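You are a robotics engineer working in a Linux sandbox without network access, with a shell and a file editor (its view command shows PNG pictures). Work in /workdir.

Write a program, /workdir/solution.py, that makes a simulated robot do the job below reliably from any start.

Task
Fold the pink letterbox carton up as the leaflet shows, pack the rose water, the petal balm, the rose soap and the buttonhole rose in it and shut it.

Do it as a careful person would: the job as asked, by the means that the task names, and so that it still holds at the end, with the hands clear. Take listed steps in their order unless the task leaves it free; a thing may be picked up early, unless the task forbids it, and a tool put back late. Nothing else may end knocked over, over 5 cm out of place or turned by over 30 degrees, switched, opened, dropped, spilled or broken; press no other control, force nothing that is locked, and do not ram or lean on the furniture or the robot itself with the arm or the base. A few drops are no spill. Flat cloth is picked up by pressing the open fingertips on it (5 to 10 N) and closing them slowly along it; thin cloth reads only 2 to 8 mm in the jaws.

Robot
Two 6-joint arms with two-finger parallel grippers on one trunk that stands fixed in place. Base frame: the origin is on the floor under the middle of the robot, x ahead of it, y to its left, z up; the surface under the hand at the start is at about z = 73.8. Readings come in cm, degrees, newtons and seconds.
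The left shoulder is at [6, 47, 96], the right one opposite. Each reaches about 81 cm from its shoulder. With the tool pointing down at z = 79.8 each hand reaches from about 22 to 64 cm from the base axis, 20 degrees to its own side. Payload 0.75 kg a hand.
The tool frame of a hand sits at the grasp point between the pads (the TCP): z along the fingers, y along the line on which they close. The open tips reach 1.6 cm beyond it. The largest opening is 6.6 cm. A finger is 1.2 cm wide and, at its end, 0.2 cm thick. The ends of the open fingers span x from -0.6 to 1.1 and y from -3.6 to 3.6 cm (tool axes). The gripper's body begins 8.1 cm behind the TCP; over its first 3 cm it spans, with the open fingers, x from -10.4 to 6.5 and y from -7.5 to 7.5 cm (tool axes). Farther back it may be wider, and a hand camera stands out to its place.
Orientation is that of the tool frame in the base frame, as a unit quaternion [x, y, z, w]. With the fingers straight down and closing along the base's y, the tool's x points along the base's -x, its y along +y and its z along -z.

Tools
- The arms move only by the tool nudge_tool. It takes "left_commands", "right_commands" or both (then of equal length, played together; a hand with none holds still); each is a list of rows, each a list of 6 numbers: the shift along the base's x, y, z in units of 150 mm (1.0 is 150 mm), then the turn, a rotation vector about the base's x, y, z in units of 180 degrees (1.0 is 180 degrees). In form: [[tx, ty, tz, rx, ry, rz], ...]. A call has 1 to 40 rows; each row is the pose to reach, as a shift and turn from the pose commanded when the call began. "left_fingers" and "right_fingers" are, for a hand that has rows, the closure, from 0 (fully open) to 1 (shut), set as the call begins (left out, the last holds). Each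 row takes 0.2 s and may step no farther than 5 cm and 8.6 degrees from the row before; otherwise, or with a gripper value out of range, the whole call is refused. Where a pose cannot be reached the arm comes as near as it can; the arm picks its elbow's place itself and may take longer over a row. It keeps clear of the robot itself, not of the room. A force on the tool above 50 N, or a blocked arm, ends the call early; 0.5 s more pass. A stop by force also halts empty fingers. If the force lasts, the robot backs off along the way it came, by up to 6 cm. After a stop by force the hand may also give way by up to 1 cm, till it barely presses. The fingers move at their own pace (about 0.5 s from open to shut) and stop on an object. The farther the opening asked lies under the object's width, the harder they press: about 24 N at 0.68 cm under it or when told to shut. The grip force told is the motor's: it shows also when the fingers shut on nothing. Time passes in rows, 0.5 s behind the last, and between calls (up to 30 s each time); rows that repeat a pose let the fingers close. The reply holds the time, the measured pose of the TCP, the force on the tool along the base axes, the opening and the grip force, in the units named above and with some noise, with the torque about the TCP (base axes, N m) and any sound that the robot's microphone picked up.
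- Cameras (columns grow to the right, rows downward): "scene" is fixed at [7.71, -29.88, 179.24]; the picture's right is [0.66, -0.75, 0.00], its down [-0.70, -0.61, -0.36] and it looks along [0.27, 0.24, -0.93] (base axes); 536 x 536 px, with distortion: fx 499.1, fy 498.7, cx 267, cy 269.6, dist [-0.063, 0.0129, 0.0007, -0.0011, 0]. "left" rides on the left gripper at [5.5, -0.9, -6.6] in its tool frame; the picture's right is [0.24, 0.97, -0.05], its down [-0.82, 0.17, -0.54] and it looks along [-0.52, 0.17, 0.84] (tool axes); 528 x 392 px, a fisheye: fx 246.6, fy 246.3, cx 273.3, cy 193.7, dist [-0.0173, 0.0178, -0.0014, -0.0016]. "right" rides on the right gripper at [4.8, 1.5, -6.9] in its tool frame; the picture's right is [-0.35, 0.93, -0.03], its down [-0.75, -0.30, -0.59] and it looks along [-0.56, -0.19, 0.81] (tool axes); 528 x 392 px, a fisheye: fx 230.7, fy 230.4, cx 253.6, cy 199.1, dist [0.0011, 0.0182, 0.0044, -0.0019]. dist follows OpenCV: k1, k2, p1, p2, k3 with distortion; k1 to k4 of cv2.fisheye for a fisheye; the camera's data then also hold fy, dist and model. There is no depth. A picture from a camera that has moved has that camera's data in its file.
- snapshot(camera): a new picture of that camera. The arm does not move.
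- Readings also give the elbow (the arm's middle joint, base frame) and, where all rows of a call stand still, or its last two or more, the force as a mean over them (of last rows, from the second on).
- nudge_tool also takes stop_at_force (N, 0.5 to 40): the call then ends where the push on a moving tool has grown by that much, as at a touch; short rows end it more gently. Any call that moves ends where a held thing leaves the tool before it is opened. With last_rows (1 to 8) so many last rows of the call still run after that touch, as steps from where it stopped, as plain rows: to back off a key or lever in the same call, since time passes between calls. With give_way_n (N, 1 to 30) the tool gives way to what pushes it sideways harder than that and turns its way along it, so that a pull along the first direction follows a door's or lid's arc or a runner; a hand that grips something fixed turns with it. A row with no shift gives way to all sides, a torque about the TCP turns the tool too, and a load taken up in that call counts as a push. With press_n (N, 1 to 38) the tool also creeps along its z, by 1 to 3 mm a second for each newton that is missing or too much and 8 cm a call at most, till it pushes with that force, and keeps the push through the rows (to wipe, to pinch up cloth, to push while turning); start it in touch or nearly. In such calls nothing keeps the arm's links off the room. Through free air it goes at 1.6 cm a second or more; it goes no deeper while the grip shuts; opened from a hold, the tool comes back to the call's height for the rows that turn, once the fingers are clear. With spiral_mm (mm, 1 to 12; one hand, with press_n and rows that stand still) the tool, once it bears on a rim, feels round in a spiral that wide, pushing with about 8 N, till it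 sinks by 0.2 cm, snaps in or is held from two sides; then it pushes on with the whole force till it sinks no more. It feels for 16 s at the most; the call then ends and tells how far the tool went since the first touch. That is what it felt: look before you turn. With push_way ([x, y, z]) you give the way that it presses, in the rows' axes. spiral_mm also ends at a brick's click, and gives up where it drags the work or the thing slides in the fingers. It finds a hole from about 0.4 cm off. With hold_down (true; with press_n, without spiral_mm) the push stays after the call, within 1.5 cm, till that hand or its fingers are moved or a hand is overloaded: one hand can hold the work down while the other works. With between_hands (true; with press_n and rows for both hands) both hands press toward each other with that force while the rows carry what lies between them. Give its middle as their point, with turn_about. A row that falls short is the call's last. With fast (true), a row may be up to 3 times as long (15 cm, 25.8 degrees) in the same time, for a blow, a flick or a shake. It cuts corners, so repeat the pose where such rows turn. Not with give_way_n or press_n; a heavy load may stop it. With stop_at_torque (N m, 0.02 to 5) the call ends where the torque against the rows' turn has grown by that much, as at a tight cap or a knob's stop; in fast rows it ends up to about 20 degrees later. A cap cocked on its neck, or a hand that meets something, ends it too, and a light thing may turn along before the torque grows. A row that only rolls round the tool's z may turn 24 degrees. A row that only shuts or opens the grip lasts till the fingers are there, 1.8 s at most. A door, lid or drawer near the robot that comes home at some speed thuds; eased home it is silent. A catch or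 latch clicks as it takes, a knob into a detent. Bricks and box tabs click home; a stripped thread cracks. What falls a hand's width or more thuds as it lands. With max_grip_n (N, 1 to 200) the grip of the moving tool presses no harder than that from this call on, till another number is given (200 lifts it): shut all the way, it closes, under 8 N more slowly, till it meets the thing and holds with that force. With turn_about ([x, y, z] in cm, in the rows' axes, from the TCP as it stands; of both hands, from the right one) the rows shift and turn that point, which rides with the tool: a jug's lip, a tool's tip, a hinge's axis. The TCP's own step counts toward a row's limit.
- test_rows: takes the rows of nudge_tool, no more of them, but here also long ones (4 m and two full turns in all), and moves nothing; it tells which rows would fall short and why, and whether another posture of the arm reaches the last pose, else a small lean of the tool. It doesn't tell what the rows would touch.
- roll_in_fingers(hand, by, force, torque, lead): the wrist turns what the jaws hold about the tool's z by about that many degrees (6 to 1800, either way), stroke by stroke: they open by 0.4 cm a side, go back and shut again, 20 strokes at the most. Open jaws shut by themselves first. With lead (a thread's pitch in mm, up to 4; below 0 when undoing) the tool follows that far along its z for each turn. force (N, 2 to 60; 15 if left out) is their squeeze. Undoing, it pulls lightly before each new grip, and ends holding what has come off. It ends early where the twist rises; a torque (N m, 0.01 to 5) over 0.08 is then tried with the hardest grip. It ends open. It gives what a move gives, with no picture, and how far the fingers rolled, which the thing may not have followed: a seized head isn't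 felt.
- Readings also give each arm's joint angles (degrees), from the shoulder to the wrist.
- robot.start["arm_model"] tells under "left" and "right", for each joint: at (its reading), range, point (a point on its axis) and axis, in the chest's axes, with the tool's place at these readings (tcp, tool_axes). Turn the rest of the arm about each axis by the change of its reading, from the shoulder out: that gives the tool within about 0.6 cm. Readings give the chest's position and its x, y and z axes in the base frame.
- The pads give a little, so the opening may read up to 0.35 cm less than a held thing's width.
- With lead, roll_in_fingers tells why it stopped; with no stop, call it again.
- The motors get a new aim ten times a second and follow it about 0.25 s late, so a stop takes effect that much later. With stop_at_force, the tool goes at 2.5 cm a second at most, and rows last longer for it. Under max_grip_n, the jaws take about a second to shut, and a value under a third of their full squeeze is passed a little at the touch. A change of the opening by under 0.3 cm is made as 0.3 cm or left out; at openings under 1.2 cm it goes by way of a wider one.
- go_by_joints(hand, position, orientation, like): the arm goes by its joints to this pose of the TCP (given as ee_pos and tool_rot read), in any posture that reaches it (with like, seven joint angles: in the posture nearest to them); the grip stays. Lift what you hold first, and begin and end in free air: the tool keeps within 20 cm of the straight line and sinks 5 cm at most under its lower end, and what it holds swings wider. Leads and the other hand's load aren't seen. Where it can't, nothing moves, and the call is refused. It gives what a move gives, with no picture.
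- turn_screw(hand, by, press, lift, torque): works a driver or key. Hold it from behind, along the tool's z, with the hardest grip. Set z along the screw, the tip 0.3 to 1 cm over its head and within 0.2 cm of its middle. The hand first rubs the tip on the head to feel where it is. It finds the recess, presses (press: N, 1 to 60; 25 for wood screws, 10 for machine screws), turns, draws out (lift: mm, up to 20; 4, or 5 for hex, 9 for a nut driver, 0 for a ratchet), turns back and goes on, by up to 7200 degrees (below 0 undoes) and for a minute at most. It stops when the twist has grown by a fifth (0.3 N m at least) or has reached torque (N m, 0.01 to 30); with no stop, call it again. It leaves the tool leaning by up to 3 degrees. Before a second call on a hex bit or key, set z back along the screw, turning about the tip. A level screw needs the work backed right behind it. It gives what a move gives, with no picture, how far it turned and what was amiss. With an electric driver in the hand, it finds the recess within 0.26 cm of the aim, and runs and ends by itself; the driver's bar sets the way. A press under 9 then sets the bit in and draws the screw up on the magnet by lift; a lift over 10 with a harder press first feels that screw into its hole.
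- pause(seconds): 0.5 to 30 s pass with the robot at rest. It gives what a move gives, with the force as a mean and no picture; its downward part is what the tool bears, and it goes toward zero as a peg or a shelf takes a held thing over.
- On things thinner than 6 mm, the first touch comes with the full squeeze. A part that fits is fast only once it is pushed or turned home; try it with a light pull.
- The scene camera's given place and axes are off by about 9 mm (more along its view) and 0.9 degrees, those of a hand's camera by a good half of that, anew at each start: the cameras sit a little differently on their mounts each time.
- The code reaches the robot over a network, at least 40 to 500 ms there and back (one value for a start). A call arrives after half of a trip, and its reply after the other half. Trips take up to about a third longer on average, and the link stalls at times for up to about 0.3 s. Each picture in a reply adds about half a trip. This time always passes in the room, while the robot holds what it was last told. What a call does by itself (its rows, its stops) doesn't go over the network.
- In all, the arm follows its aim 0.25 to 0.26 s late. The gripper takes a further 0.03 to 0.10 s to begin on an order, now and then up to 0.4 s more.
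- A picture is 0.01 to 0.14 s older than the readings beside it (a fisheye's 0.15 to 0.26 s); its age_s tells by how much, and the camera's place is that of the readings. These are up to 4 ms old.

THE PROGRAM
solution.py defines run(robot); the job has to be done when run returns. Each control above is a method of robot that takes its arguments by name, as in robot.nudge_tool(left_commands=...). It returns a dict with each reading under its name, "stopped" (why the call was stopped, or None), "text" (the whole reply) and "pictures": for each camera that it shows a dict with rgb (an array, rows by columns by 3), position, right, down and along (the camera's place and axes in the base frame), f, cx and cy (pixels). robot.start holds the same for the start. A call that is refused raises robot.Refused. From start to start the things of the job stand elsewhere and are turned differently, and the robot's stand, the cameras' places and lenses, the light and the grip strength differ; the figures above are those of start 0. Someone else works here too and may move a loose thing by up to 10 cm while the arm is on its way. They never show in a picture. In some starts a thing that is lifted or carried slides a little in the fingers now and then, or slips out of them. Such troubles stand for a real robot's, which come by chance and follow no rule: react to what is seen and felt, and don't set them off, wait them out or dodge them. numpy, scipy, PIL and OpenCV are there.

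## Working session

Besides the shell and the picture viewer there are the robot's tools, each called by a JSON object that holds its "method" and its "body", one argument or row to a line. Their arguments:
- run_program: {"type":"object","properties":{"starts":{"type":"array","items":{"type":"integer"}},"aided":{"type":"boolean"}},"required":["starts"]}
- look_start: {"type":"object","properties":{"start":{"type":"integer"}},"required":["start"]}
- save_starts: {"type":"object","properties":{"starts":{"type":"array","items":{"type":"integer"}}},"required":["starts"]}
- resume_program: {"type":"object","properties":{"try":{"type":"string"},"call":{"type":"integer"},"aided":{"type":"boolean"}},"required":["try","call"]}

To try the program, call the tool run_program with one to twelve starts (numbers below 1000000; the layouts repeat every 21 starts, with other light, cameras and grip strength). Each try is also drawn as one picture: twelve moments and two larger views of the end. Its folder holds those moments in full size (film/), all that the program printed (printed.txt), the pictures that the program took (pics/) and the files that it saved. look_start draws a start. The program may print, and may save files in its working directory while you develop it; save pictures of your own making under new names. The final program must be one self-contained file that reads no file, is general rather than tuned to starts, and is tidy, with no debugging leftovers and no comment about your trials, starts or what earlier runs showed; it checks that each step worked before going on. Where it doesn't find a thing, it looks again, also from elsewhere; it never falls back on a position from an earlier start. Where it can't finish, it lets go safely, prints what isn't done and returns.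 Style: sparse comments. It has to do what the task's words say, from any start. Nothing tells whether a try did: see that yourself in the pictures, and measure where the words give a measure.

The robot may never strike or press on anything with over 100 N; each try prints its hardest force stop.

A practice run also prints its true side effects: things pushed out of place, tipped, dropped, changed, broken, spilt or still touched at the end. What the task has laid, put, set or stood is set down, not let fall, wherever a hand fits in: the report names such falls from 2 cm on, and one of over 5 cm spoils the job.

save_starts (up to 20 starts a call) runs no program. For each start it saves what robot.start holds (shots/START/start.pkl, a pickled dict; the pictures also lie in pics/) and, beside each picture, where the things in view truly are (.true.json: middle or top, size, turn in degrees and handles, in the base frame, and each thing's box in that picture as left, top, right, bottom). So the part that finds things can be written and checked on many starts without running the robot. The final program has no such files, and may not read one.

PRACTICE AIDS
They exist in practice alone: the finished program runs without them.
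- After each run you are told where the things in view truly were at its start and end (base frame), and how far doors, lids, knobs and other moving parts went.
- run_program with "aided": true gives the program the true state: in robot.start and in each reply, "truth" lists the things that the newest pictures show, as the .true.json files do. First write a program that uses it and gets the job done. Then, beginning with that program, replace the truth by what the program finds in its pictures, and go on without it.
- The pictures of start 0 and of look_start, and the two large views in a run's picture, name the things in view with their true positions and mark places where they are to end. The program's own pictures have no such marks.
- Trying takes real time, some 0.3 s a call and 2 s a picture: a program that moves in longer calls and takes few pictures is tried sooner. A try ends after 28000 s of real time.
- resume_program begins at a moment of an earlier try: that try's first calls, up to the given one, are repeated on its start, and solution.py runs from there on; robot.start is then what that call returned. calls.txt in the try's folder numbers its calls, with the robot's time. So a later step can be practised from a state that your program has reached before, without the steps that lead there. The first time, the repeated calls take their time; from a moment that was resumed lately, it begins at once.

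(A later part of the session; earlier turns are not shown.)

```bash
cd /workdir && cat src/f_track.py src/g_gifts.py
```

```text
# ---------------------------------------------------------------- following the carton as it is folded

def panel_map():
    """Which panel covers each square millimetre of the blank."""
    image = np.full((560, 330), -1, np.int32)
    for k, outline in enumerate(OUTLINES):
        cv2.fillPoly(image, [np.round(10 * outline + [165, 210]).astype(np.int32)], k)
    return image


PANEL_MAP = panel_map()
LIMITS = {('front',): (0, 90), ('top',): (0, 90), ('inner',): (0, 120), ('top', 'inner'): (0, 180), ('back',): (0, 89),
          ('back', 'lid'): (0, 181), ('side+',): (0, 110), ('side-',): (0, 110)}


class Sight:
    """The edges in a picture, as fields of doubled directions: a fine and a coarse one."""

    def __init__(self, view):
        self.view = view
        tone = cv2.GaussianBlur(np.log(view.rgb + 20), (0, 0), 0.8) @ np.float32([[0.33, 2, 0], [0.33, -2, -2], [0.33, 0, 2]])
        a, b = cv2.Sobel(tone, -1, 1, 0), cv2.Sobel(tone, -1, 0, 1)
        clear = 1 - robot_mask(view).astype(np.float32)
        field = np.dstack([(b * b - a * a).sum(2), -2 * (a * b).sum(2), (a * a + b * b).sum(2)])
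        field *= (clear / (cv2.GaussianBlur(field[..., 2], (0, 0), 2) + 0.05))[..., None]
        self.fields = [np.dstack([size * (cv2.GaussianBlur(field, (0, 0), size) - cv2.GaussianBlur(field, (0, 0), 3 * size + 2)), clear])
                       for size in ((1.6, 4) if view.fisheye else (1, 1.6))]

    def edges(self, carton):
        """The carton's edges that the camera should see: their places, and what the fields count for there."""
        eye = self.view.p
        P, out, normal = carton.edges()
        t, R = (np.float32(part) for part in zip(*carton.poses.values()))
        start, along = np.float32((eye - t)[:, None] @ R), np.cross(normal, out)
        facing = np.sign(start[:, 0, 2])
        cut = ~EDGE_CREASE & (((eye - P) * out).sum(1) > 0)
        brow = EDGE_CREASE & (facing[EDGE_PANEL] != facing[EDGE_BEYOND])
        bent = EDGE_CREASE & ((normal * R[EDGE_BEYOND, :, 2]).sum(1) < 0.75)
        aside = np.cross(along, eye - P)
        face = HALF * facing[EDGE_PANEL, None] * np.where(brow[:, None], aside / np.linalg.norm(aside, axis=1, keepdims=True), normal)
        k, P = np.r_[np.arange(len(P)), np.flatnonzero(cut)], np.vstack([P + face, (P - face)[cut]])
        rays = np.float32(P - eye) @ R
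        reach = -start[..., 2] / (rays[..., 2] + 1e-9)
        met = sample(PANEL_MAP, 10 * (start[..., :2] + reach[..., None] * rays[..., :2]) + np.float32([165, 210]), -1, True)
        hidden = (met == np.arange(len(t))[:, None]) & (met != EDGE_PANEL[k]) & (reach > 0) & (reach < 1 - 0.2 / np.linalg.norm(P - eye, axis=1))
        k, P = k[~hidden.any(0)], P[~hidden.any(0)]
        pixels = self.view.project(P)
        u, v = 10 * (self.view.project(P + 0.05 * along[k]) - pixels).T
        length, strength = np.hypot(u, v) + 1e-9, np.select([brow, bent, EDGE_CREASE, cut], [0.5, 0.35, 0.1, 0.7], 1)[k]
        weight = strength * np.minimum(1, length / 4) / self.crowding(pixels, strength * np.minimum(length, 6))
        return P, np.column_stack([(u * u - v * v) / length ** 2, 2 * u * v / length ** 2, 0.5 * cut[k], -0.2 * ~EDGE_CREASE[k]]) * weight[:, None]

    def crowding(self, pixels, lengths):
        """How many of the model's edges fall on the same line of the picture."""
        size = 2.5 if self.view.fisheye else 1.5
        cells = np.clip(pixels / size, -5, 400)
        cells -= cells.min(0, initial=400) // 1 - 3
        image = np.zeros(cells.max(0, initial=0).astype(int)[::-1] + 5, np.float32)
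        np.add.at(image, tuple(np.round(cells).astype(int).T[::-1]), lengths * 2.5 / size)
        return np.maximum(1, sample(cv2.GaussianBlur(image, (5, 5), 1), np.vstack([cells, (0, 0)])[None])[0, :-1])

    def support(self, carton, coarse=0, offset=0):
        P, weights = self.edges(carton)
        return (sample(self.fields[coarse], self.view.project(P)[None] + offset) * weights).sum() if len(P) else 0.0

    def search(self, carton, reach):
        """The place within that reach where the carton fits the picture best."""
        steps = np.arange(-reach, reach + 0.1, 0.5)
        shifts = np.stack(np.meshgrid(steps, steps, 0), -1).reshape(-1, 1, 3)
        best = (-np.inf, carton)
        for twist in 1.5 * np.arange(-2 * reach, 2 * reach + 1):
            P, weights = (part[::3] for part in self.edges(Carton(carton.origin, carton.yaw + twist, carton.angles)))
            scores = (sample(self.fields[1], self.view.project(P + shifts)) * weights).sum((1, 2))
            if scores.max() > best[0]:
                best = scores.max(), Carton(carton.origin + shifts[scores.argmax(), 0], carton.yaw + twist, carton.angles)
        return best[1]


def track(views, trust, before, outcomes, moved):
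    """The carton as the pictures show it. It may have moved that far; the outcomes list likely angles of the creases just worked."""
    def state(c):
        return vec(*c.origin[:2], c.yaw, *c.angles.values(), *np.zeros(6))

    def shape(x):
        return Carton((*x[:2], before.origin[2]), x[2], dict(zip(NAMES[1:], x[3:])))

    def score(x, coarse=1):
        carton = shape(x)
        odd = 0.05 * np.minimum(abs(x - new), abs(x - old) + 15).sum() + 1.5 * (x[-6:] ** 2) @ [3, 3, 1, 1, 1, 1]
        for names, (low, high) in LIMITS.items():
            angle = sum(carton.angles[name] for name in names)
            odd += 10 * max(0, low - angle, angle - high)
        return sum(w * sight.support(carton, coarse, offset) for w, sight, offset in zip(trust, sights, x[-6:].reshape(3, 2))) - odd

    def ways(name):
        """Steps that turn a panel with, and without, the one that hangs on it."""
        children = [axis[child] for child in worked if PANELS[child][0] == name and PANELS[child][2] == PANELS[name][2]]
        return [axis[name] * {'back': 1.5, 'lid': 1.5, 'front': 2.5}.get(name, 4)] + [4 * (axis[name] - child) for child in children]

    def climb(x, steps, coarse):
        best = score(x, coarse)
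        for step in steps:
            for way in (step, -step):
                while (value := score(x + way, coarse)) > best:
                    x, best = x + way, value
        return x

    sights, worked = [Sight(view) for view in views], [name for name in NAMES if name in outcomes[0]]
    old, new = state(before), state(before.folded(outcomes[0]))
    steps = np.eye(len(old))
    axis = dict(zip(NAMES[1:], steps[3:]))
    place, bends, fits = [0.25 * steps[0], 0.25 * steps[1], 0.8 * steps[2]], [step for name in worked for step in ways(name)], []
    for x in [state(before.folded(outcomes[0] | outcome)) for outcome in outcomes] + [old] * bool(worked):
        x = max((climb(start, place, 1) for start in (x, state(sights[0].search(shape(x), moved)))), key=score)
        fits.append(climb(x, 2 * (bends + place), 1))
        for name in worked:
            now, ends = x @ axis[name], (old @ axis[name], new @ axis[name])
            x = max([x] + [x + axis[name] * (a - now) for a in np.arange(min(ends) - 12, max(ends) + 25, 3) if abs(a - now) < 50], key=score)
        fits.append(climb(x, 2 * (bends + place), 1))
    return shape(climb(max(fits, key=score), [step / n for n in (2, 4) for step in [*place, *2 * steps[-6:], *bends, *place]], 0))


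# ---------------------------------------------------------------- finding the gifts

# name: length, width, height, grip force
GIFTS = {'rose water': (7.2, 3.2, 2.6, 12), 'rose soap': (5.6, 3.6, 2.2, 10), 'petal balm': (5.0, 5.0, 2.4, 12),
         'buttonhole rose': (11.6, 0.8, 4.0, 6)}
WATER, SOAP, BALM, ROSE = GIFTS


CELL = 0.3
TINTS = {'pale': (-0.3, 0.7, 0.6), 'red': (1, -1, 0), 'green': (-0.7, 1, -0.3), 'blue': (-1, 0, 1), 'light': (1, 0, 0)}


def gift_marks(name, along):
    """What a gift looks like from above: a tint, where it is strong, where it is weak, and by about how much."""
    x, y = np.meshgrid(*[CELL * np.arange(-24, 25)] * 2)
    u, v = x * cos(along) + y * sin(along), y * cos(along) - x * sin(along)

    def box(length, width, middle=0.0):
        return np.clip(0.5 + np.minimum(length / 2 - abs(u - middle), width / 2 - abs(v)) / CELL, 0, 1)

    def disc(radius, middle=0.0):
        return np.clip(0.5 + (radius - np.hypot(u - middle, v)) / CELL, 0, 1)

    if name == WATER:
        label, rim, round_it = box(4, 2.2), box(5.8, 3.4) - box(4.6, 2.6), box(8, 6) - box(6.4, 4.2)
        return [('light', label, rim, 0.5), *[('blue', rim * (s * v > 0), other, by) for s in (1, -1) for other, by in ((label, 0.35), (round_it, 0.6))]]
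    if name == SOAP:
        band, round_it = box(2.2, 3.4), box(8, 6) - box(6, 4)
        return [('red', band, round_it, 0.5), *[mark for s in (1, -1) for end in [box(1.5, 3.3, 2 * s)]
                                                for mark in (('red', band, end, 0.7), ('pale', end, round_it * (s * u > 1), 0.3))]]
    if name == BALM:
        sectors = [x * cos(a) + y * sin(a) > 0.87 * np.hypot(x, y) for a in range(0, 360, 45)]
        return [('pale', (disc(2.3) - disc(1.5)) * sector, (disc(3.7) - disc(2.7)) * sector, 0.25) for sector in sectors]
    return [('red', disc(1.5, -3.7), disc(3.3, -3.7) - disc(2.5, -3.7), 0.8), ('green', box(3, 0.7), disc(1.5, -3.7), 1.3),
            *[('green', box(5.5, 0.6, 1.7), (box(5.5, 3, 1.7) - box(5.5, 1.4, 1.7)) * (s * v > 0), 0.2) for s in (1, -1)]]


def find_gifts(views, table, names=tuple(GIFTS), corners=((16, -78), (86, 78))):
    """The middle and the direction of each of these gifts that the pictures show."""
    xs, ys = (np.arange(low, high, CELL) for low, high in zip(*corners))
    ground = np.stack(np.meshgrid(xs, ys, table), -1)[:, :, 0]
    tops = []
    for view in views:
        pixels = view.project(ground + 2.3 * UP)
        top = np.log(sample(cv2.GaussianBlur(view.rgb, (0, 0), 0.6), pixels) + 12)
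        tints = {tint: top @ np.float32(mix) for tint, mix in TINTS.items()}
        tints['pale'] = cv2.morphologyEx(tints['pale'], cv2.MORPH_CLOSE, np.ones((3, 3)))
        hidden = sample(robot_mask(view), pixels, 1, True) > 0
        tints['pale'][hidden] = np.percentile(tints['pale'][~hidden], 70) if not hidden.all() else 0
        tops.append(tints)

    def likeness(tints, marks):
        values = [np.tanh(cv2.filter2D(tints[tint], -1, np.float32(strong / strong.sum() - weak / weak.sum())) / by)
                  for tint, strong, weak, by in marks]
        return np.exp(np.log(np.maximum(values, 0) + 0.03).mean(0))

    found, free = {}, np.ones(ground.shape[:2], bool)
    for name in names:
        best = (0, None, None)
        for along in range(0, {BALM: 1, ROSE: 360}.get(name, 180), 6):
            marks = gift_marks(name, along)
            score = sum(likeness(tints, marks) ** 4 for tints in tops) ** 0.25 * free
            if score.max() > best[0]:
                best = score.max(), ground.reshape(-1, 3)[score.argmax()], along
        DEV.setdefault('like', {})[name] = best[0]  # dev
        if best[0] > DEV.get('least', 0.55):
            found[name] = best[1:]
            free &= np.linalg.norm(ground - best[1], axis=2) > 3
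    return found


def bare_table(views, table, known):
    """Function that tells how much of some discs is seen to have the colour that the table has at the known points."""
    def colours(view, points):
        tone = np.log(sample(view.rgb, view.project(np.column_stack([points, np.full(len(points), table)]))[None])[0] + 12)
        return tone - 0.8 * tone.mean(1, keepdims=True)

    def share(discs, radius):
        points = (discs[:, None] + radius * np.array([(0, 0)] + [(cos(a), sin(a)) for a in range(0, 360, 45)])).reshape(-1, 2)
        return max([(np.linalg.norm(colours(view, points) - wood, axis=1) < 0.15).mean() for view, wood in woods], default=0)

    seen = [(view, known[sample(robot_mask(view), view.project(np.column_stack([known, np.full(len(known), table)]))[None], 1, True)[0] == 0])
            for view in views]
    woods = [(view, np.median(colours(view, points), axis=0)) for view, points in seen if len(points) > 5]
    return share
```

```bash
cd /workdir && cat src/e_calibrate.py src/g_grips.py src/h_job.py
```

```text
# ---------------------------------------------------------------- calibration

def hand_axes(hand, p, z, roll=0):
    """Tool axes with the fingers along z; at roll 0 the hand camera is on the shoulder's side."""
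    return frame(z, rot(UP, roll) @ ((shoulder(hand) - p) * [1, 1, 0]))


def parked(hand):
    return vec(30, 45 * SIDE[hand], 106), DOWN


def survey_poses(hand, carton):
    middle = carton.at(0, 6, 0)
    middle[1] = SIDE[hand] * min(SIDE[hand] * middle[1], 6)
    for ahead, aside, height, out, across, roll in (
            (-2, 10, 22, 10, 0, 0), (-8, 10, 13, -10, 20, 60), (2, 8, 12, 15, 25, 110), (-6, -4, 12, 38, 5, 70),
            (4, 0, 13, 40, -15, 10), (-8, -2, 11, 30, -25, -50), (0, 6, 12, 25, -20, -110), (2, 16, 13, -5, -15, -70),
            (-8, 6, 10, 20, 15, -40), (-4, 12, 9, 5, -25, 30)):
        p = middle + vec(ahead, aside * SIDE[hand], height)
        p[0] = max(p[0], 32)
        way = unit((p - shoulder(hand)) * [1, 1, 0])
        choices = [hand_axes(hand, p, rot(way, across * SIDE[hand]) @ lean(way, out - less), roll * SIDE[hand]) for less in range(0, 50, 5)]
        R = next((R for R in choices if joints(hand, p, R)[4] > 22), choices[-1])
        yield p - way * max(0, stretch(hand, p, R) - 57), R


def solve_calibration(rig, blank, sights):
    """Fit both arms' offsets, their cameras' mounts and the blank's place to the camera poses seen against the blank."""
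    def apply(x):
        for k, arm in enumerate(rig.arms.values()):
            arm.offsets, arm.shift, arm.mount = np.split(x[4 + 15 * k:19 + 15 * k], [6, 9])
        return Carton(blank.origin + x[:3], blank.yaw + x[3])

    def misses(x):
        carton, rows = apply(x), []
        for hand, q, tool_p, tool_R, weight in sights:
            arm = rig.arms[hand]
            _, _, p, R = arm_chain(hand, q + arm.offsets)
            shift = p + arm.shift + R @ arm.mount[:3] - carton.at(*tool_p)
            rows.append(weight @ np.r_[shift, turn_of(R @ turn(arm.mount[3:]) @ (carton.R @ tool_R).T)])
        return np.r_[np.concatenate(rows), x / spread]

    spread = np.r_[[5] * 4, ([0.5, 0.5, 0.5, 3, 3, 3] + [0.4] * 3 + [0.7] * 3 + [0.5] * 3) * 2]
    fit = least_squares(misses, np.zeros(34), loss='soft_l1')
    DEV['calfit'] = fit.x, np.linalg.norm(fit.fun[:-34].reshape(-1, 6), axis=1)  # dev
    return apply(fit.x)


def calibrate(rig):
    """Find the blank and calibrate the arms and all three cameras against it."""
    for hand in HANDS:
        rig.go(hand, parked(hand))
    scene = rig.picture('scene')
    score, blank = find_blank(scene, 74.2)
    if score < 0.25:
        raise Failed('the flat carton is not to be seen')
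    x, _, _ = fit_camera(scene, blank, blank.origin, spans=(8, 8, 5, 3, 3))
    scene = scene.moved(x[:3], x[3:], blank.origin)
    sights, carton = [], blank
    for hand, arm in rig.arms.items():
        for k, pose in enumerate(survey_poses(hand, blank)):
            if rig.move({hand: arm.route(pose, 0)[1:]}, step=4):
                rig.go(hand, pose)
            view = rig.picture(hand)
            guess = arm.true_view(view)
            R = guess.R @ view.R.T
            start = np.r_[guess.p - R @ (view.p - arm.raw[0]) - arm.raw[0], turn_of(R)]
            x, information, support = fit_camera(view, carton, arm.raw[0], start)
            for nudge in np.r_[np.eye(6)[:2], -np.eye(6)[:2]] * 2.5:
                if support < 0.7:
                    x, information, support = max((x, information, support), fit_camera(view, carton, arm.raw[0], start + nudge),
                                                  key=lambda fit: fit[2])
            DEV.setdefault('cal', []).append((hand, view, arm.raw, arm.sent, arm.going.copy(), x, support, arm.opening))  # dev
            if support > 0.6:
                weight = np.linalg.cholesky(np.linalg.inv(np.linalg.inv(information) + np.diag(np.repeat([0.06, 0.15], 3) ** 2))).T
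                sights.append((hand, arm.q, carton.local(arm.raw[0] + x[:3]), carton.R.T @ turn(x[3:]) @ arm.raw[1], weight))
            if sights and k in (0, 2, 5, 9):
                carton = solve_calibration(rig, blank, sights)
        if rig.move({hand: arm.route(parked(hand), 0)}, step=4):
            rig.go(hand, parked(hand))
    rig.scene = scene.moved(carton.origin - blank.origin, UP * (carton.yaw - blank.yaw), blank.origin)
    return carton


# ---------------------------------------------------------------- planning how the gifts are taken and laid

def arrangements():
    """Ways to lay the gifts out in the carton: for each its X, Y and the direction of its length."""
    for y in (1, -1):
        for x in (1, -1):
            yield {WATER: (5.4 * x, 0.2 - 2.0 * y, 90), SOAP: (-5.2 * x, 0.2 - 2.6 * y, 90), BALM: (0.2 * x, 0.2 - 2.0 * y, 0),
                   ROSE: (-0.6 * x, 0.2 + 3.8 * y, 90 - 90 * x)}


def gripper_points(opening):
    """Points on the outside of the fingers, the gripper's body and its camera, in the tool frame."""
    fingers = [(0.27 + x * (0.5 + 0.12 * up), y * (opening / 2 + 0.2 + 0.36 * up), 1.6 - up)
               for up in (0, 2, 4, 5, 6, 8) for x in (-1, 1) for y in (-1, 1)]
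    return np.array(fingers + [(0, 7.5, -8.1), (0, -7.5, -8.1), (-10.4, 0, -9), (7.5, 2.5, -6), (7.5, -2.5, -6)])


def strain(hand, p, R):
    """How far a pose lies beyond what the arm does with ease."""
    q = joints(hand, p, R)
    body = p + gripper_points(6)[-5:] @ R.T
    platform = np.minimum(20.5 - body[:, 0], 87 - body[:, 2]).max()
    return (max(0, stretch(hand, p, R) - 57.5) + max(0, 19 - stretch(hand, p, R)) + max(0, platform)
            + 0.2 * (max(0, 18 - q[4]) + max(0, q[4] - 120) + max(0, abs(q[5]) - 165)))


def gripping(name, middle, R):
    """Pose of the tool that holds a gift whose middle is over this point of the surface."""
    height, beyond = (1.9, 1.1) if name == ROSE else (1.3, 0.65 - 0.9 * abs(R[2, 1]))
    return tip_at(middle + height * UP + beyond * R[:, 2], R)[:2]


def plan_grip(name, lying, goal, carton):
    """The cheapest way to take a gift from one (middle, direction) to another: cost, hand and the tool axes at both."""
    outside, best = gripper_points(GIFTS[name][1] + 1), (np.inf,)

    def effort(hand, middle, R):
        p = gripping(name, middle, R)[0]
        x, y, z = carton.local(np.vstack([p + outside @ R.T, middle])).T
        beyond = np.maximum(abs(x) - 9.6, abs(y - 0.2) - 7.1)
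        rubs = max(0, np.minimum(6 - z, beyond).max()) * (beyond[-1] < 0)
        return 100 * (rubs + strain(hand, p + 4.5 * UP, R)) + abs(joints(hand, p, R)[5]) / 30

    for hand in HANDS:
        for pitch, roll in [(p, r) for r in (0, 10, -10, 20, -20, 30, -30) for p in sorted(range(-48, 49, 8), key=abs)]:
            held = rot(X, roll) @ rot(Y, pitch) @ DOWN
            cost = abs(pitch) + (1.5 if name == ROSE else 4) * abs(roll)
            if cost >= best[0] or max(np.linalg.norm((p - shoulder(hand))[:2]) for p in (lying[0], goal[0])) > 76:
                continue
            for flip in (0, 180):
                lay = rot(UP, goal[1] + flip) @ held
                takes = [rot(UP, lying[1] + flip + a) @ held for a in range(0, 360, {BALM: 20, ROSE: 360}.get(name, 180))]
                efforts = [effort(hand, lying[0], R) for R in takes]
                total = cost + min(efforts) + effort(hand, goal[0], lay)
                if total < best[0]:
                    best = (total, hand, takes[np.argmin(efforts)], lay)
    return best


# ---------------------------------------------------------------- working on the carton

FLAT = Carton((0, 0, 0), 0)


class Hand:
    """An arm at work. Its waypoints (place, axes, push) are given in the carton's frame."""

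    def __init__(self, job, name):
        self.job, self.name, self.arm = job, name, job.rig.arms[name]
        self.holds = None

    @property
    def other(self):
        return self.job.hands[HANDS[self.name == HANDS[0]]]

    def here(self, up=0.0, back=0.0, push=(0, 0, 0)):
        p, R = self.arm.aim
        return *self.job.carton.to_local(p + up * UP - back * R[:, 2], R), vec(*push)

    def move(self, *path, jaws=None, grip=None, other=None, braced=False, **options):
        """Go along the path. The other hand may follow a path of its own, or brace the carton against the pushes."""
        c = self.job.carton
        if braced:
            other = [self.other.here(push=(-push[0], -push[1], self.other.arm.force[2])) for _, _, push in path]
        paths = {hand.name: [(*c.to_base(p, R), c.R @ push) for p, R, push in way] for hand, way in ((self, path), (self.other, other)) if way}
        if jaws is not None:
            options['fingers'] = {self.name: 1 - min(jaws, OPEN) / OPEN}
        if jaws is not None or grip:
            options['max_grip_n'] = grip or 200
        why = self.job.rig.move(paths, **{'step': 1, **options})
        if why:
            raise Missed(why)

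    def travel(self, goal, *path, height=9.0, step=2.5, **options):
        c = self.job.carton
        route = self.arm.route(c.to_base(*goal[:2]), c.origin[2] + height)
        self.move(*[self.job.fixed(*pose) for pose in route], *path, step=step, **options)

    def pinch(self, least=0.1, most=0.6, grip=None):
        self.move(self.here(), jaws=0, grip=grip, rest=6 if grip else 3)
        if not least < self.arm.opening < most:
            raise Missed(f'the jaws shut to {self.arm.opening} cm')
        self.arm.grips = True

    def let_go(self, jaws, *path, step=1.5):
        self.move(*[self.here()] * 3, *path, jaws=jaws, step=step)

    def hold_down(self, point, R, force=30):
        """Press the carton on the table with the open fingertips."""
        if self.holds == point:
            return
        self.release()
        self.travel(tip_at(point + 2.5 * UP, R), jaws=OPEN)
        self.holds = point
        self.move(tip_at(point + 0.7 * UP, R), tip_at(point + 0.6 * UP, R, push=-0.5 * force * UP), step=0.7)
        self.move(self.here(push=-np.clip(1.5 * force - self.arm.load, 0.5 * force, 1.2 * force) * UP))

    def hold_front_wall(self):
        if self.holds == 'wall':
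            return
        self.release()
        self.travel(self.job.tip((0, -7.8, 7)), jaws=3.5)
        self.move(self.job.tip((0, -7.8, 3.4)))
        self.holds = 'wall'
        self.pinch(0.6, 1.2)

    def release(self, jaws=3.0):
        """Stop holding the carton and rise clear of it."""
        if self.holds:
            self.move(self.here(push=3 * UP))
            self.let_go(jaws if self.holds == 'wall' else OPEN, self.here(up=7))
        self.holds = None

    def park(self):
        self.release()
        try:
            if np.linalg.norm(self.arm.aim[0] - parked(self.name)[0]) > 1:
                self.travel(self.job.fixed(*parked(self.name)), height=18, step=4, jaws=OPEN)
        except Missed:
            self.back_off()
            self.job.rig.go(self.name, parked(self.name))

    def back_off(self, wider=OPEN):
        """Let go, get into free air whatever has happened, and make the commanded pose known again."""
        rig, arm, self.holds = self.job.rig, self.arm, None
        p, R = arm.pose
        rig.move({self.name: (p, R)})
        rig.move({self.name: (p, R)}, fingers={self.name: max(0, 1 - (arm.opening + wider) / OPEN)}, max_grip_n=200, rest=3)
        p = p + 4 * unit(UP - R[:, 2])
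        rig.move({self.name: [(p, R), (p + 6 * UP, R)]}, step=1.5)
        rig.go(self.name, within_reach(self.name, (p + 7 * UP, R), 57))


class Job:
    """What is known about the work, and what its steps share."""

    def __init__(self, rig, carton):
        self.rig, self.carton, self.views, self.gifts = rig, carton, [], {}
        self.near = 1 if cos(carton.yaw) < 0 else -1
        self.hands = {name: Hand(self, name) for name in HANDS}
        self.fore, self.rear = (self.hands[name] for name in HANDS[::self.near])

    def angle(self, *creases):
        return sum(self.carton.angles[name] for name in creases)

    def axes(self, z):
        """Tool axes with the fingers along z and the hand camera on the robot's side."""
        return frame(z, self.near * X)

    def tip(self, point, tilt=0.0, finger=0.0, push=(0, 0, 0)):
        """Waypoint with the fingers tipped toward the lid, for the fingertip that stands that far toward the lid."""
        return tip_at(vec(*point), self.axes(lean(Y, tilt)), -self.near * finger, push)

    def fixed(self, p, R, push=(0, 0, 0)):
        """Waypoint for a pose and a push in the base frame."""
        return *self.carton.to_local(p, R), vec(*push) @ self.carton.R

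    def look(self, expected=None, moved=1.5):
        """See where the carton is and how the creases stand that are expected at about these angles."""
        self.views = [self.rig.view(camera) for camera in ('scene', *HANDS)]
        self.carton = track(self.views, self.carton, expected or {}, moved)

    def look_around(self):
        """Clear the view and see where the carton and the gifts are."""
        for hand in self.hands.values():
            hand.release()
        for hand in self.hands.values():
            hand.park()
        self.look()
        self.gifts = find_gifts(self.views, self.carton)

    def back_off(self, wider=OPEN):
        """Free the hands; one that holds the carton keeps it down till the other is clear."""
        hands = sorted(self.hands.values(), key=lambda hand: bool(hand.holds) + isinstance(hand.holds, tuple))
        if hands[1].holds:
            self.rig.move({hands[1].name: (*hands[1].arm.pose, -15 * UP)})
        for hand in hands:
            hand.back_off(wider)

    def insist(self, what, act, expected, done, tries=4):
        """Attempt a step until it is seen to be done."""
        for attempt in range(tries):
            try:
                act(attempt)
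            except Missed as why:
                print(f'{what}: {why}')
                self.back_off()
            self.look(expected)
            if done():
                return
        raise Failed(f'could not {what}')

    def until(self, what, remaining, act, rounds=6):
        """Deal with the gifts that are seen to remain until there are none."""
        for _ in range(rounds):
            names = remaining()
            if not names:
                return
            try:
                for name in names:
                    act(name)
            except Missed as why:
                print(f'{what}: {why}')
                self.back_off(wider=2)
        raise Failed(f'could not {what}')
```

```bash
cd /workdir && cat src/i_fold.py
```

```text
# ---------------------------------------------------------------- folding

def sign(s):
    return '+' if s > 0 else '-'


def facing(normal, toward):
    """Tool axes with the jaws closing along the normal."""
    z = unit(toward - normal * (toward @ normal))
    return np.column_stack([np.cross(normal, z), normal, z])


def pry(job, hand, edge, way, force, arc, attempt):
    """Catch an edge that lies on the table with one pad and lift it along an arc of (rise, advance, tilt)."""
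    def pad(advance, rise=0.0, tilt=10, push=(0, 0, 0)):
        return job.tip(edge + advance * w + rise * UP, way * tilt, -2.97 * way, push)

    w, gap, force = way * Y, 0.6 + 0.3 * attempt, force * (1 + attempt / 3)
    across = np.cross(UP, unit((edge - job.carton.local(shoulder(hand.name))) * [1, 1, 0]))
    across *= 2 * np.sign(across @ w)
    hand.travel(pad(-gap, 2), jaws=5.94)
    hand.move(pad(-gap), pad(-gap, push=-4 * UP), pad(-gap, push=3 * w - 4 * UP), pad(0, push=3 * w - 4 * UP),
              pad(0, push=max(4, force) * w - 3 * UP + across), step=0.4, braced=True)
    hand.move(*[pad(0, push=force * w - UP + across)] * 2, *[pad(d, h, tilt, force * w + across) for h, d, tilt in arc],
              step=arc[-1][0] / 17, rest=8, jaws=0, grip=force + 1.5)
    return pad


def hold_blank(job):
    job.rear.hold_down((0, 6, 0), frame(lean(-Y, 35), Y))


def hold_tray(job):
    job.fore.hold_down((0, 0, 0), job.axes(lean(vec(-0.4 * job.near, 1, 0), 22)))


def raise_side(job, s):
    """Break a side's crease by its ear, then fold it far enough over that it springs back to upright."""
    hand, wall, ear = job.fore, 'side' + sign(s), 'front ear' + sign(s)

    def by_ear(a, force=0):
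        shape = FLAT.folded({wall: a, ear: 72})
        p = shape.on(ear, 13.8 * s, -11.4)
        R = facing(-job.near * shape.poses[ear][1][:, 2], rot(Y, -0.45 * s * a) @ lean(Y, 18))
        return tip_at(p, R, 0, force * unit(np.cross(-s * Y, p - 10.15 * s * X)))

    def behind(a, r=4.5, inward=0, down=0, yaw=0):
        p = FLAT.folded({wall: a}).on(wall, (10.15 + r) * s, -6.2, -HALF) + 0.6 * sin(yaw) * s * X
        R = facing(-job.near * s * rot(UP, s * yaw) @ X, lean(Y, 18 - yaw / 8 + (s != job.near) * max(0, 70 - a) / 8))
        return tip_at(p, R, -2.64 * job.near, (-inward * s, 0, -down))

    def start(attempt):
        hold_blank(job)
        if job.angle(ear) < 20:
            pad = pry(job, hand, vec(12.6 * s, -13.8, 0), 1, 2, ((1.04, 0.09, 10), (1.85, 0.29, 16), (2.63, 0.61, 23), (3.18, 0.91, 28)), attempt)
            hand.move(pad(-1, 3, 28), jaws=5.94, braced=True)
        else:
            hand.travel(job.tip((12.6 * s, -14.8, 3), 28, -2.97), jaws=5.94)
        hand.move(*[job.tip((12.6 * s, y, 1.1), 28, -2.97) for y in (-14.8, -12.8)], by_ear(0))
        hand.pinch(grip=14)
        hand.move(*[by_ear(a, 5) for a in (3, 10, 20, 30)], *[by_ear(a, 4) for a in (40, 50, 65)], step=0.6, rest=8, braced=True)
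        hand.move(by_ear(45), braced=True)
        hand.let_go(1.7, hand.here(back=4), hand.here(back=4, up=4))

    def overfold(attempt):
        hold_blank(job)
        now = job.angle(wall)
        hand.travel(behind(now - 14, 5.8), height=10, step=1.5, jaws=5.3)
        hand.move(*[behind(a, r, 3) for a, r in ((15, 4.5), (35, 4.3), (50, 4), (70, 3.5)) if a > now - 25], behind(86, 3, 3), braced=True)
        if job.angle(ear) > 0:
            hand.move(*[behind(88, 3, 3, yaw=yaw) for yaw in (30, 55, 76)], rest=3, braced=True)
            hand.move(*[behind(88, 3, 3, yaw=yaw) for yaw in (55, 30)], braced=True)
        end = 158 + 4 * attempt
        hand.move(behind(90, 4.5, 3), behind(110, 4.5, 4, 2), behind(125, 4.5, 5, 5), behind(142, 4.5, 5, 11), behind(end, 4.5, 5, 18),
                  step=0.6, braced=True)
        short = hand.arm.pose[0][2] - hand.arm.aim[0][2]
        hand.move(behind(end, 4.5, 5, 18 + np.clip(12 * short, -6, 12)), rest=22, braced=True)
        print('  side', short.round(2), (hand.arm.pose[0][2] - hand.arm.aim[0][2]).round(2), hand.arm.load, tr())  # dev
        hand.move(*[behind(a) for a in (140, 120, 100, 80, 65)], braced=True)
        hand.move(hand.here(up=7), step=2)

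    job.insist('lift a side', start, {wall: 28, ear: 40}, lambda: job.angle(wall) > 15)
    job.insist('stand a side up', overfold, {wall: 90, ear: -4, 'back ear' + sign(s): -7}, lambda: job.angle(wall) > 85)


def fold_ear(job, end, s):
    """Sweep an ear in, far enough that it springs back to square."""
    wall, ear = 'side' + sign(s), f'{end} ear' + sign(s)
    hand, k, hold = (job.fore, -1, lambda: hold_blank(job)) if end == 'front' else (job.rear, 1, lambda: press_front_wall(job))

    def behind(a):
        yaw = np.clip(0.75 * a, -10, 97)
        R = frame(lean(-k * Y, 8 + max(a, 0) / 11), vec(-s * sin(yaw), k * cos(yaw), 0))
        return tip_at(FLAT.folded({wall: 88, ear: a}).on(ear, 11.2 * s, 12.1 * k, -0.25), R, 1.5 * k * s)

    def sweep(attempt):
        hold()
        start = min(job.angle(ear) - 20, 55)
        hand.travel(behind(start), jaws=3)
        hand.move(*[behind(a) for a in (0, 25, 50, 70, 90, 110, 130, 153 + 7 * k + 5 * attempt) if a > start], rest=20)
        hand.move(*[behind(a) for a in (120, 95, 72)], step=1.5)
        hand.move(hand.here(up=9), step=2)

    job.insist(f'fold a {end} ear in', sweep, {ear: 86}, lambda: job.angle(ear) > 80 + 4 * k)


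def fold_front(job):
    """Raise the front wall and roll its top and inner wall in over the ears until the tabs sit in their slots."""
    hand, locked = job.fore, {'front': 89.5, 'top': 85, 'inner': 94, 'side+': 90, 'side-': 90, 'front ear+': 90, 'front ear-': 90}

    def curled(a, t):
        return FLAT.folded({'front': a, 'top': t / 2, 'inner': t / 2})

    def by_end(a, t):
        shape = curled(a, t)
        return tip_at(shape.on('inner', 0, -18), job.axes(shape.poses['inner'][1][:, 1]))

    def over(a, t, tilt=20, jaws=5.6, along=3.9, down=0):
        return job.tip(curled(a, t).on('inner', 0, -14.2 - along, -0.2), tilt, jaws / 2, -down * UP)

    def start(attempt):
        hold_blank(job)
        if job.angle('front', 'top', 'inner') < 15:
            pad = pry(job, hand, vec(0, -19.3, 0), 1, 6, ((1, 0.05, 10), (2, 0.3, 10), (2.9, 0.7, 10), (3.5, 1.2, 10), (3.9, 2, 14)), attempt)
            hand.move(pad(-1, 3, 30), jaws=5.94, braced=True)
        else:
            hand.travel(job.tip((0, -20.3, 3), 30, -2.97), jaws=5.94)
        hand.move(*[job.tip((0, y, 0.75), 35, -2.97) for y in (-20.3, -18.5)], by_end(5, 50), step=0.7)
        hand.pinch(grip=20)
        hand.move(by_end(30, 40), by_end(50, 40), by_end(70, 35), by_end(85, 25), step=0.6, rest=5)
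        hand.move(by_end(55, 25))
        hand.let_go(2.6, hand.here(back=4.5))

    def rolled():
        return job.angle('front') > 84 and job.angle('top', 'inner') > 170

    def roll(attempt):
        hold_blank(job)
        now, curl = job.angle('front') - 3, min(job.angle('top', 'inner'), 120)
        if curl < 70:
            hand.travel(over(now, curl - 13), height=12, jaws=5.6)
            hand.move(*[over(a, max(t, curl)) for a, t in ((60, 30), (80, 50), (85, 70))], over(87, 90, down=3), over(88, 120, 12, down=5), step=0.8)
        else:
            tilt = 86 - 0.7 * max(now, 45)
            hand.travel(over(now, curl - 25, tilt, OPEN), height=12, jaws=OPEN)
            hand.move(over(now, curl - 8, tilt, OPEN))
            hand.move(over(now, curl, tilt, 4.9), over(70, max(curl, 100), 40, 4.9), over(87, max(curl, 110), 26, 4.9),
                      over(88, 122, 12, 4.9, down=5), step=0.8, jaws=4.9)
        hand.move(over(88, 140, 2, 4.2, 4.3, 7), step=0.5, jaws=4.2)
        hand.move(over(89, 153, -8, 3.4, 4.6, 5), step=0.5, jaws=3.4)
        # As the hand rights itself, the inner pad lifts the tabs over the bottom.
        hand.move(hand.here(), job.tip((0, -7.6, 1.6), -7), job.tip((0, -7.8, 1.8), 1 + attempt, push=-6 * attempt * Y), step=0.3, rest=6, jaws=0, braced=True)
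        print('  squeezed', job.carton.local(hand.arm.tip()), hand.arm.opening, tr())  # dev
        hand.holds = 'wall'
        if hand.arm.opening < 1.25:
            hand.move(hand.here(), job.tip((0, -7.8, 1.2), push=-16 * UP), step=0.2, rest=5, grip=6, braced=True)
            print('  slid', job.carton.local(hand.arm.tip()), hand.arm.opening, tr())  # dev
        hand.release(OPEN)
        job.look(locked)

    def lock(attempt):
        if not rolled():
            roll(attempt)
        if rolled():
            hand.travel(job.tip((0, -7.6, 7)), height=7, jaws=0)
            hand.move(job.tip((0, -7.6, 5.7)), job.tip((0, -7.6, 5.6), push=-15 * UP), step=0.5, rest=15)
            print('  press', job.carton.local(hand.arm.tip()), hand.arm.load, tr())  # dev
            hand.move(job.tip((0, -7.6, 5.7)), job.tip((0, -7.6, 9)))

    job.insist('lift the front wall', start, {'front': 38, 'top': 24, 'inner': 6}, lambda: job.angle('front') > 22)
    job.insist('lock the front wall', lock, locked, rolled)


def press_front_wall(job):
    job.fore.hold_front_wall()
    job.fore.move(job.fore.here(push=-12 * UP))


def by_flap(job, back, lid, flap, along=2.7, x=0.0, lift=0.0):
    """Waypoint with the jaws on the flap; the lid's angle counts from the table."""
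    shape = FLAT.folded({'back': back, 'lid': lid - back, 'flap': flap})
    return tip_at(shape.on('flap', x * job.near, 28.7 + along), job.axes(-shape.poses['flap'][1][:, 1]), 0, lift * UP)


def take_flap(job, x=0.0):
    now = job.angle('back'), job.angle('back', 'lid'), job.angle('flap')
    job.rear.travel(by_flap(job, *now, 8, x), by_flap(job, *now, x=x), height=12, step=2, jaws=5.5)
    job.rear.pinch()


def raise_back(job):
    """Pull the back wall up by the lid, which breaks the creases of both."""
    hand, x = job.rear, -4 * job.near

    def pull(attempt):
        hold_tray(job)
        if job.angle('back', 'lid', 'flap') > 40:
            take_flap(job, 6)
        else:
            if job.angle('back', 'lid') < 4:
                arc = [(h, h * h / 38, max(10, 3.5 * h - 21)) for h in (1, 2, 4, 6, 8, 10, 12, 14)]
                pad = pry(job, hand, vec(x, 33.2, 0), -1, 3, arc, attempt)
                hand.move(*[hand.here()] * 3, pad(-5.3, 16.2, 28), pad(-1, 1, 35), jaws=5.94, braced=True)
            else:
                hand.travel(job.tip((x, 34.2, 1), -35, 2.97), height=14, jaws=5.94)
            hand.move(job.tip((x, 31.7, 1), -40, 2.97), by_flap(job, 0, 20, 25, x=-4), by_flap(job, 0, 35, 10, x=-4), by_flap(job, 0, 50, 0, x=6))
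            hand.pinch()
        hand.move(by_flap(job, 0, 70, 0, x=6), by_flap(job, 0, 88, 0, x=6))
        hand.move(*[by_flap(job, a, 88, 0, x=6, lift=6 * cos(a)) for a in (10, 30, 50)], by_flap(job, 70, 100, -12, x=6, lift=5),
                  by_flap(job, 86, 108, -22, x=6, lift=8), step=0.6, rest=10)
        hand.move(by_flap(job, 60, 90, 0, x=6), by_flap(job, 48, 70, 0, x=6), by_flap(job, 45, 60, 0, x=6), step=1.5)
        hand.let_go(OPEN, hand.here(back=5))

    job.insist('raise the back wall', pull, {'back': 37, 'lid': 23, 'flap': 0}, lambda: job.angle('back') > 20)


def bend_wing(job, s):
    """Pinch a wing of the raised lid and roll it in."""
    hand, wing = job.rear, 'wing' + sign(s)

    def on_wing(a, r=3.1, back=0):
        t, R = FLAT.folded(job.carton.angles).poses['lid']
        out, tilt = vec(s * cos(a), 0, sin(a)), 6 + a / 10
        return tip_at(t + R @ (vec(9.7 * s, 25.1 + back, 0) + r * out), R @ frame(-cos(tilt) * Y - sin(tilt) * out, s * job.near * out))

    def roll(attempt):
        hold_tray(job)
        now = job.angle(wing)
        hand.travel(on_wing(now, 3.6, 8), on_wing(now, 3.6, 5), on_wing(now), height=22, step=2, jaws=OPEN)
        hand.pinch()
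        hand.move(*[on_wing(a) for a in range(25, 126, 25) if a > now], rest=10)
        hand.move(on_wing(100), on_wing(75))
        hand.move(on_wing(75), on_wing(70, 3.6, 8), step=2.5, jaws=2)

    job.insist('bend a wing in', roll, {wing: 68, 'back': 37, 'lid': 23}, lambda: job.angle(wing) > 50)


def bend_flap(job):
    """Fold the flap in while laying the lid back. The flap stays springy, for that is what keeps the lid shut."""
    hand = job.rear

    def fold(attempt):
        hold_tray(job)
        take_flap(job)
        lowering = [by_flap(job, *shape) for shape in ((18, 38, 18), (3, 15, 45)) if shape[1] < job.angle('back', 'lid')]
        hand.move(*lowering, by_flap(job, 0, 3, 75), by_flap(job, 0, 1, 100), by_flap(job, 0, 1, 122 + 4 * attempt), rest=15)
        hand.move(by_flap(job, 0, 1, 100), by_flap(job, 0, 2, 75))
        hand.let_go(3, by_flap(job, 0, 2, 75, 11))

    job.insist('bend the flap in', fold, {'back': 1, 'lid': 8, 'flap': 66},
               lambda: job.angle('flap') > 56 and job.angle('back', 'lid') < 28)


def crease_wing(job, s):
    """Press a wing over on to the lying lid, so that it springs back to square."""
    hand, wing = job.rear, 'wing' + sign(s)

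    def outside(out, height, down=0.0, above=0.0):
        R = frame(lean(s * X, np.degrees(np.arcsin((height - 0.6) / 6))), Y)
        return tip_at(vec((9.7 + out) * s, 22.5, HALF + height + above), R, 3 * np.sign(s * R[0, 1]), -down * UP)

    def behind(a, down=0.0):
        return outside(3.2 * cos(a), 3.2 * sin(a) + 0.2, down)

    def press(attempt):
        hold_tray(job)
        hand.travel(outside(3.3, 3, above=7), outside(3.3, 3), step=1.5, jaws=6)
        hand.move(*[behind(a) for a in (70, 90, 110, 130, 150)], behind(170, 3 + 6 * attempt), step=0.7, rest=20)
        hand.move(behind(140), behind(110), behind(85), outside(1, 3, above=9), step=1.5)

    job.insist('crease a wing', press, {wing: 93, 'lid': 5}, lambda: job.angle(wing) > 85)
```

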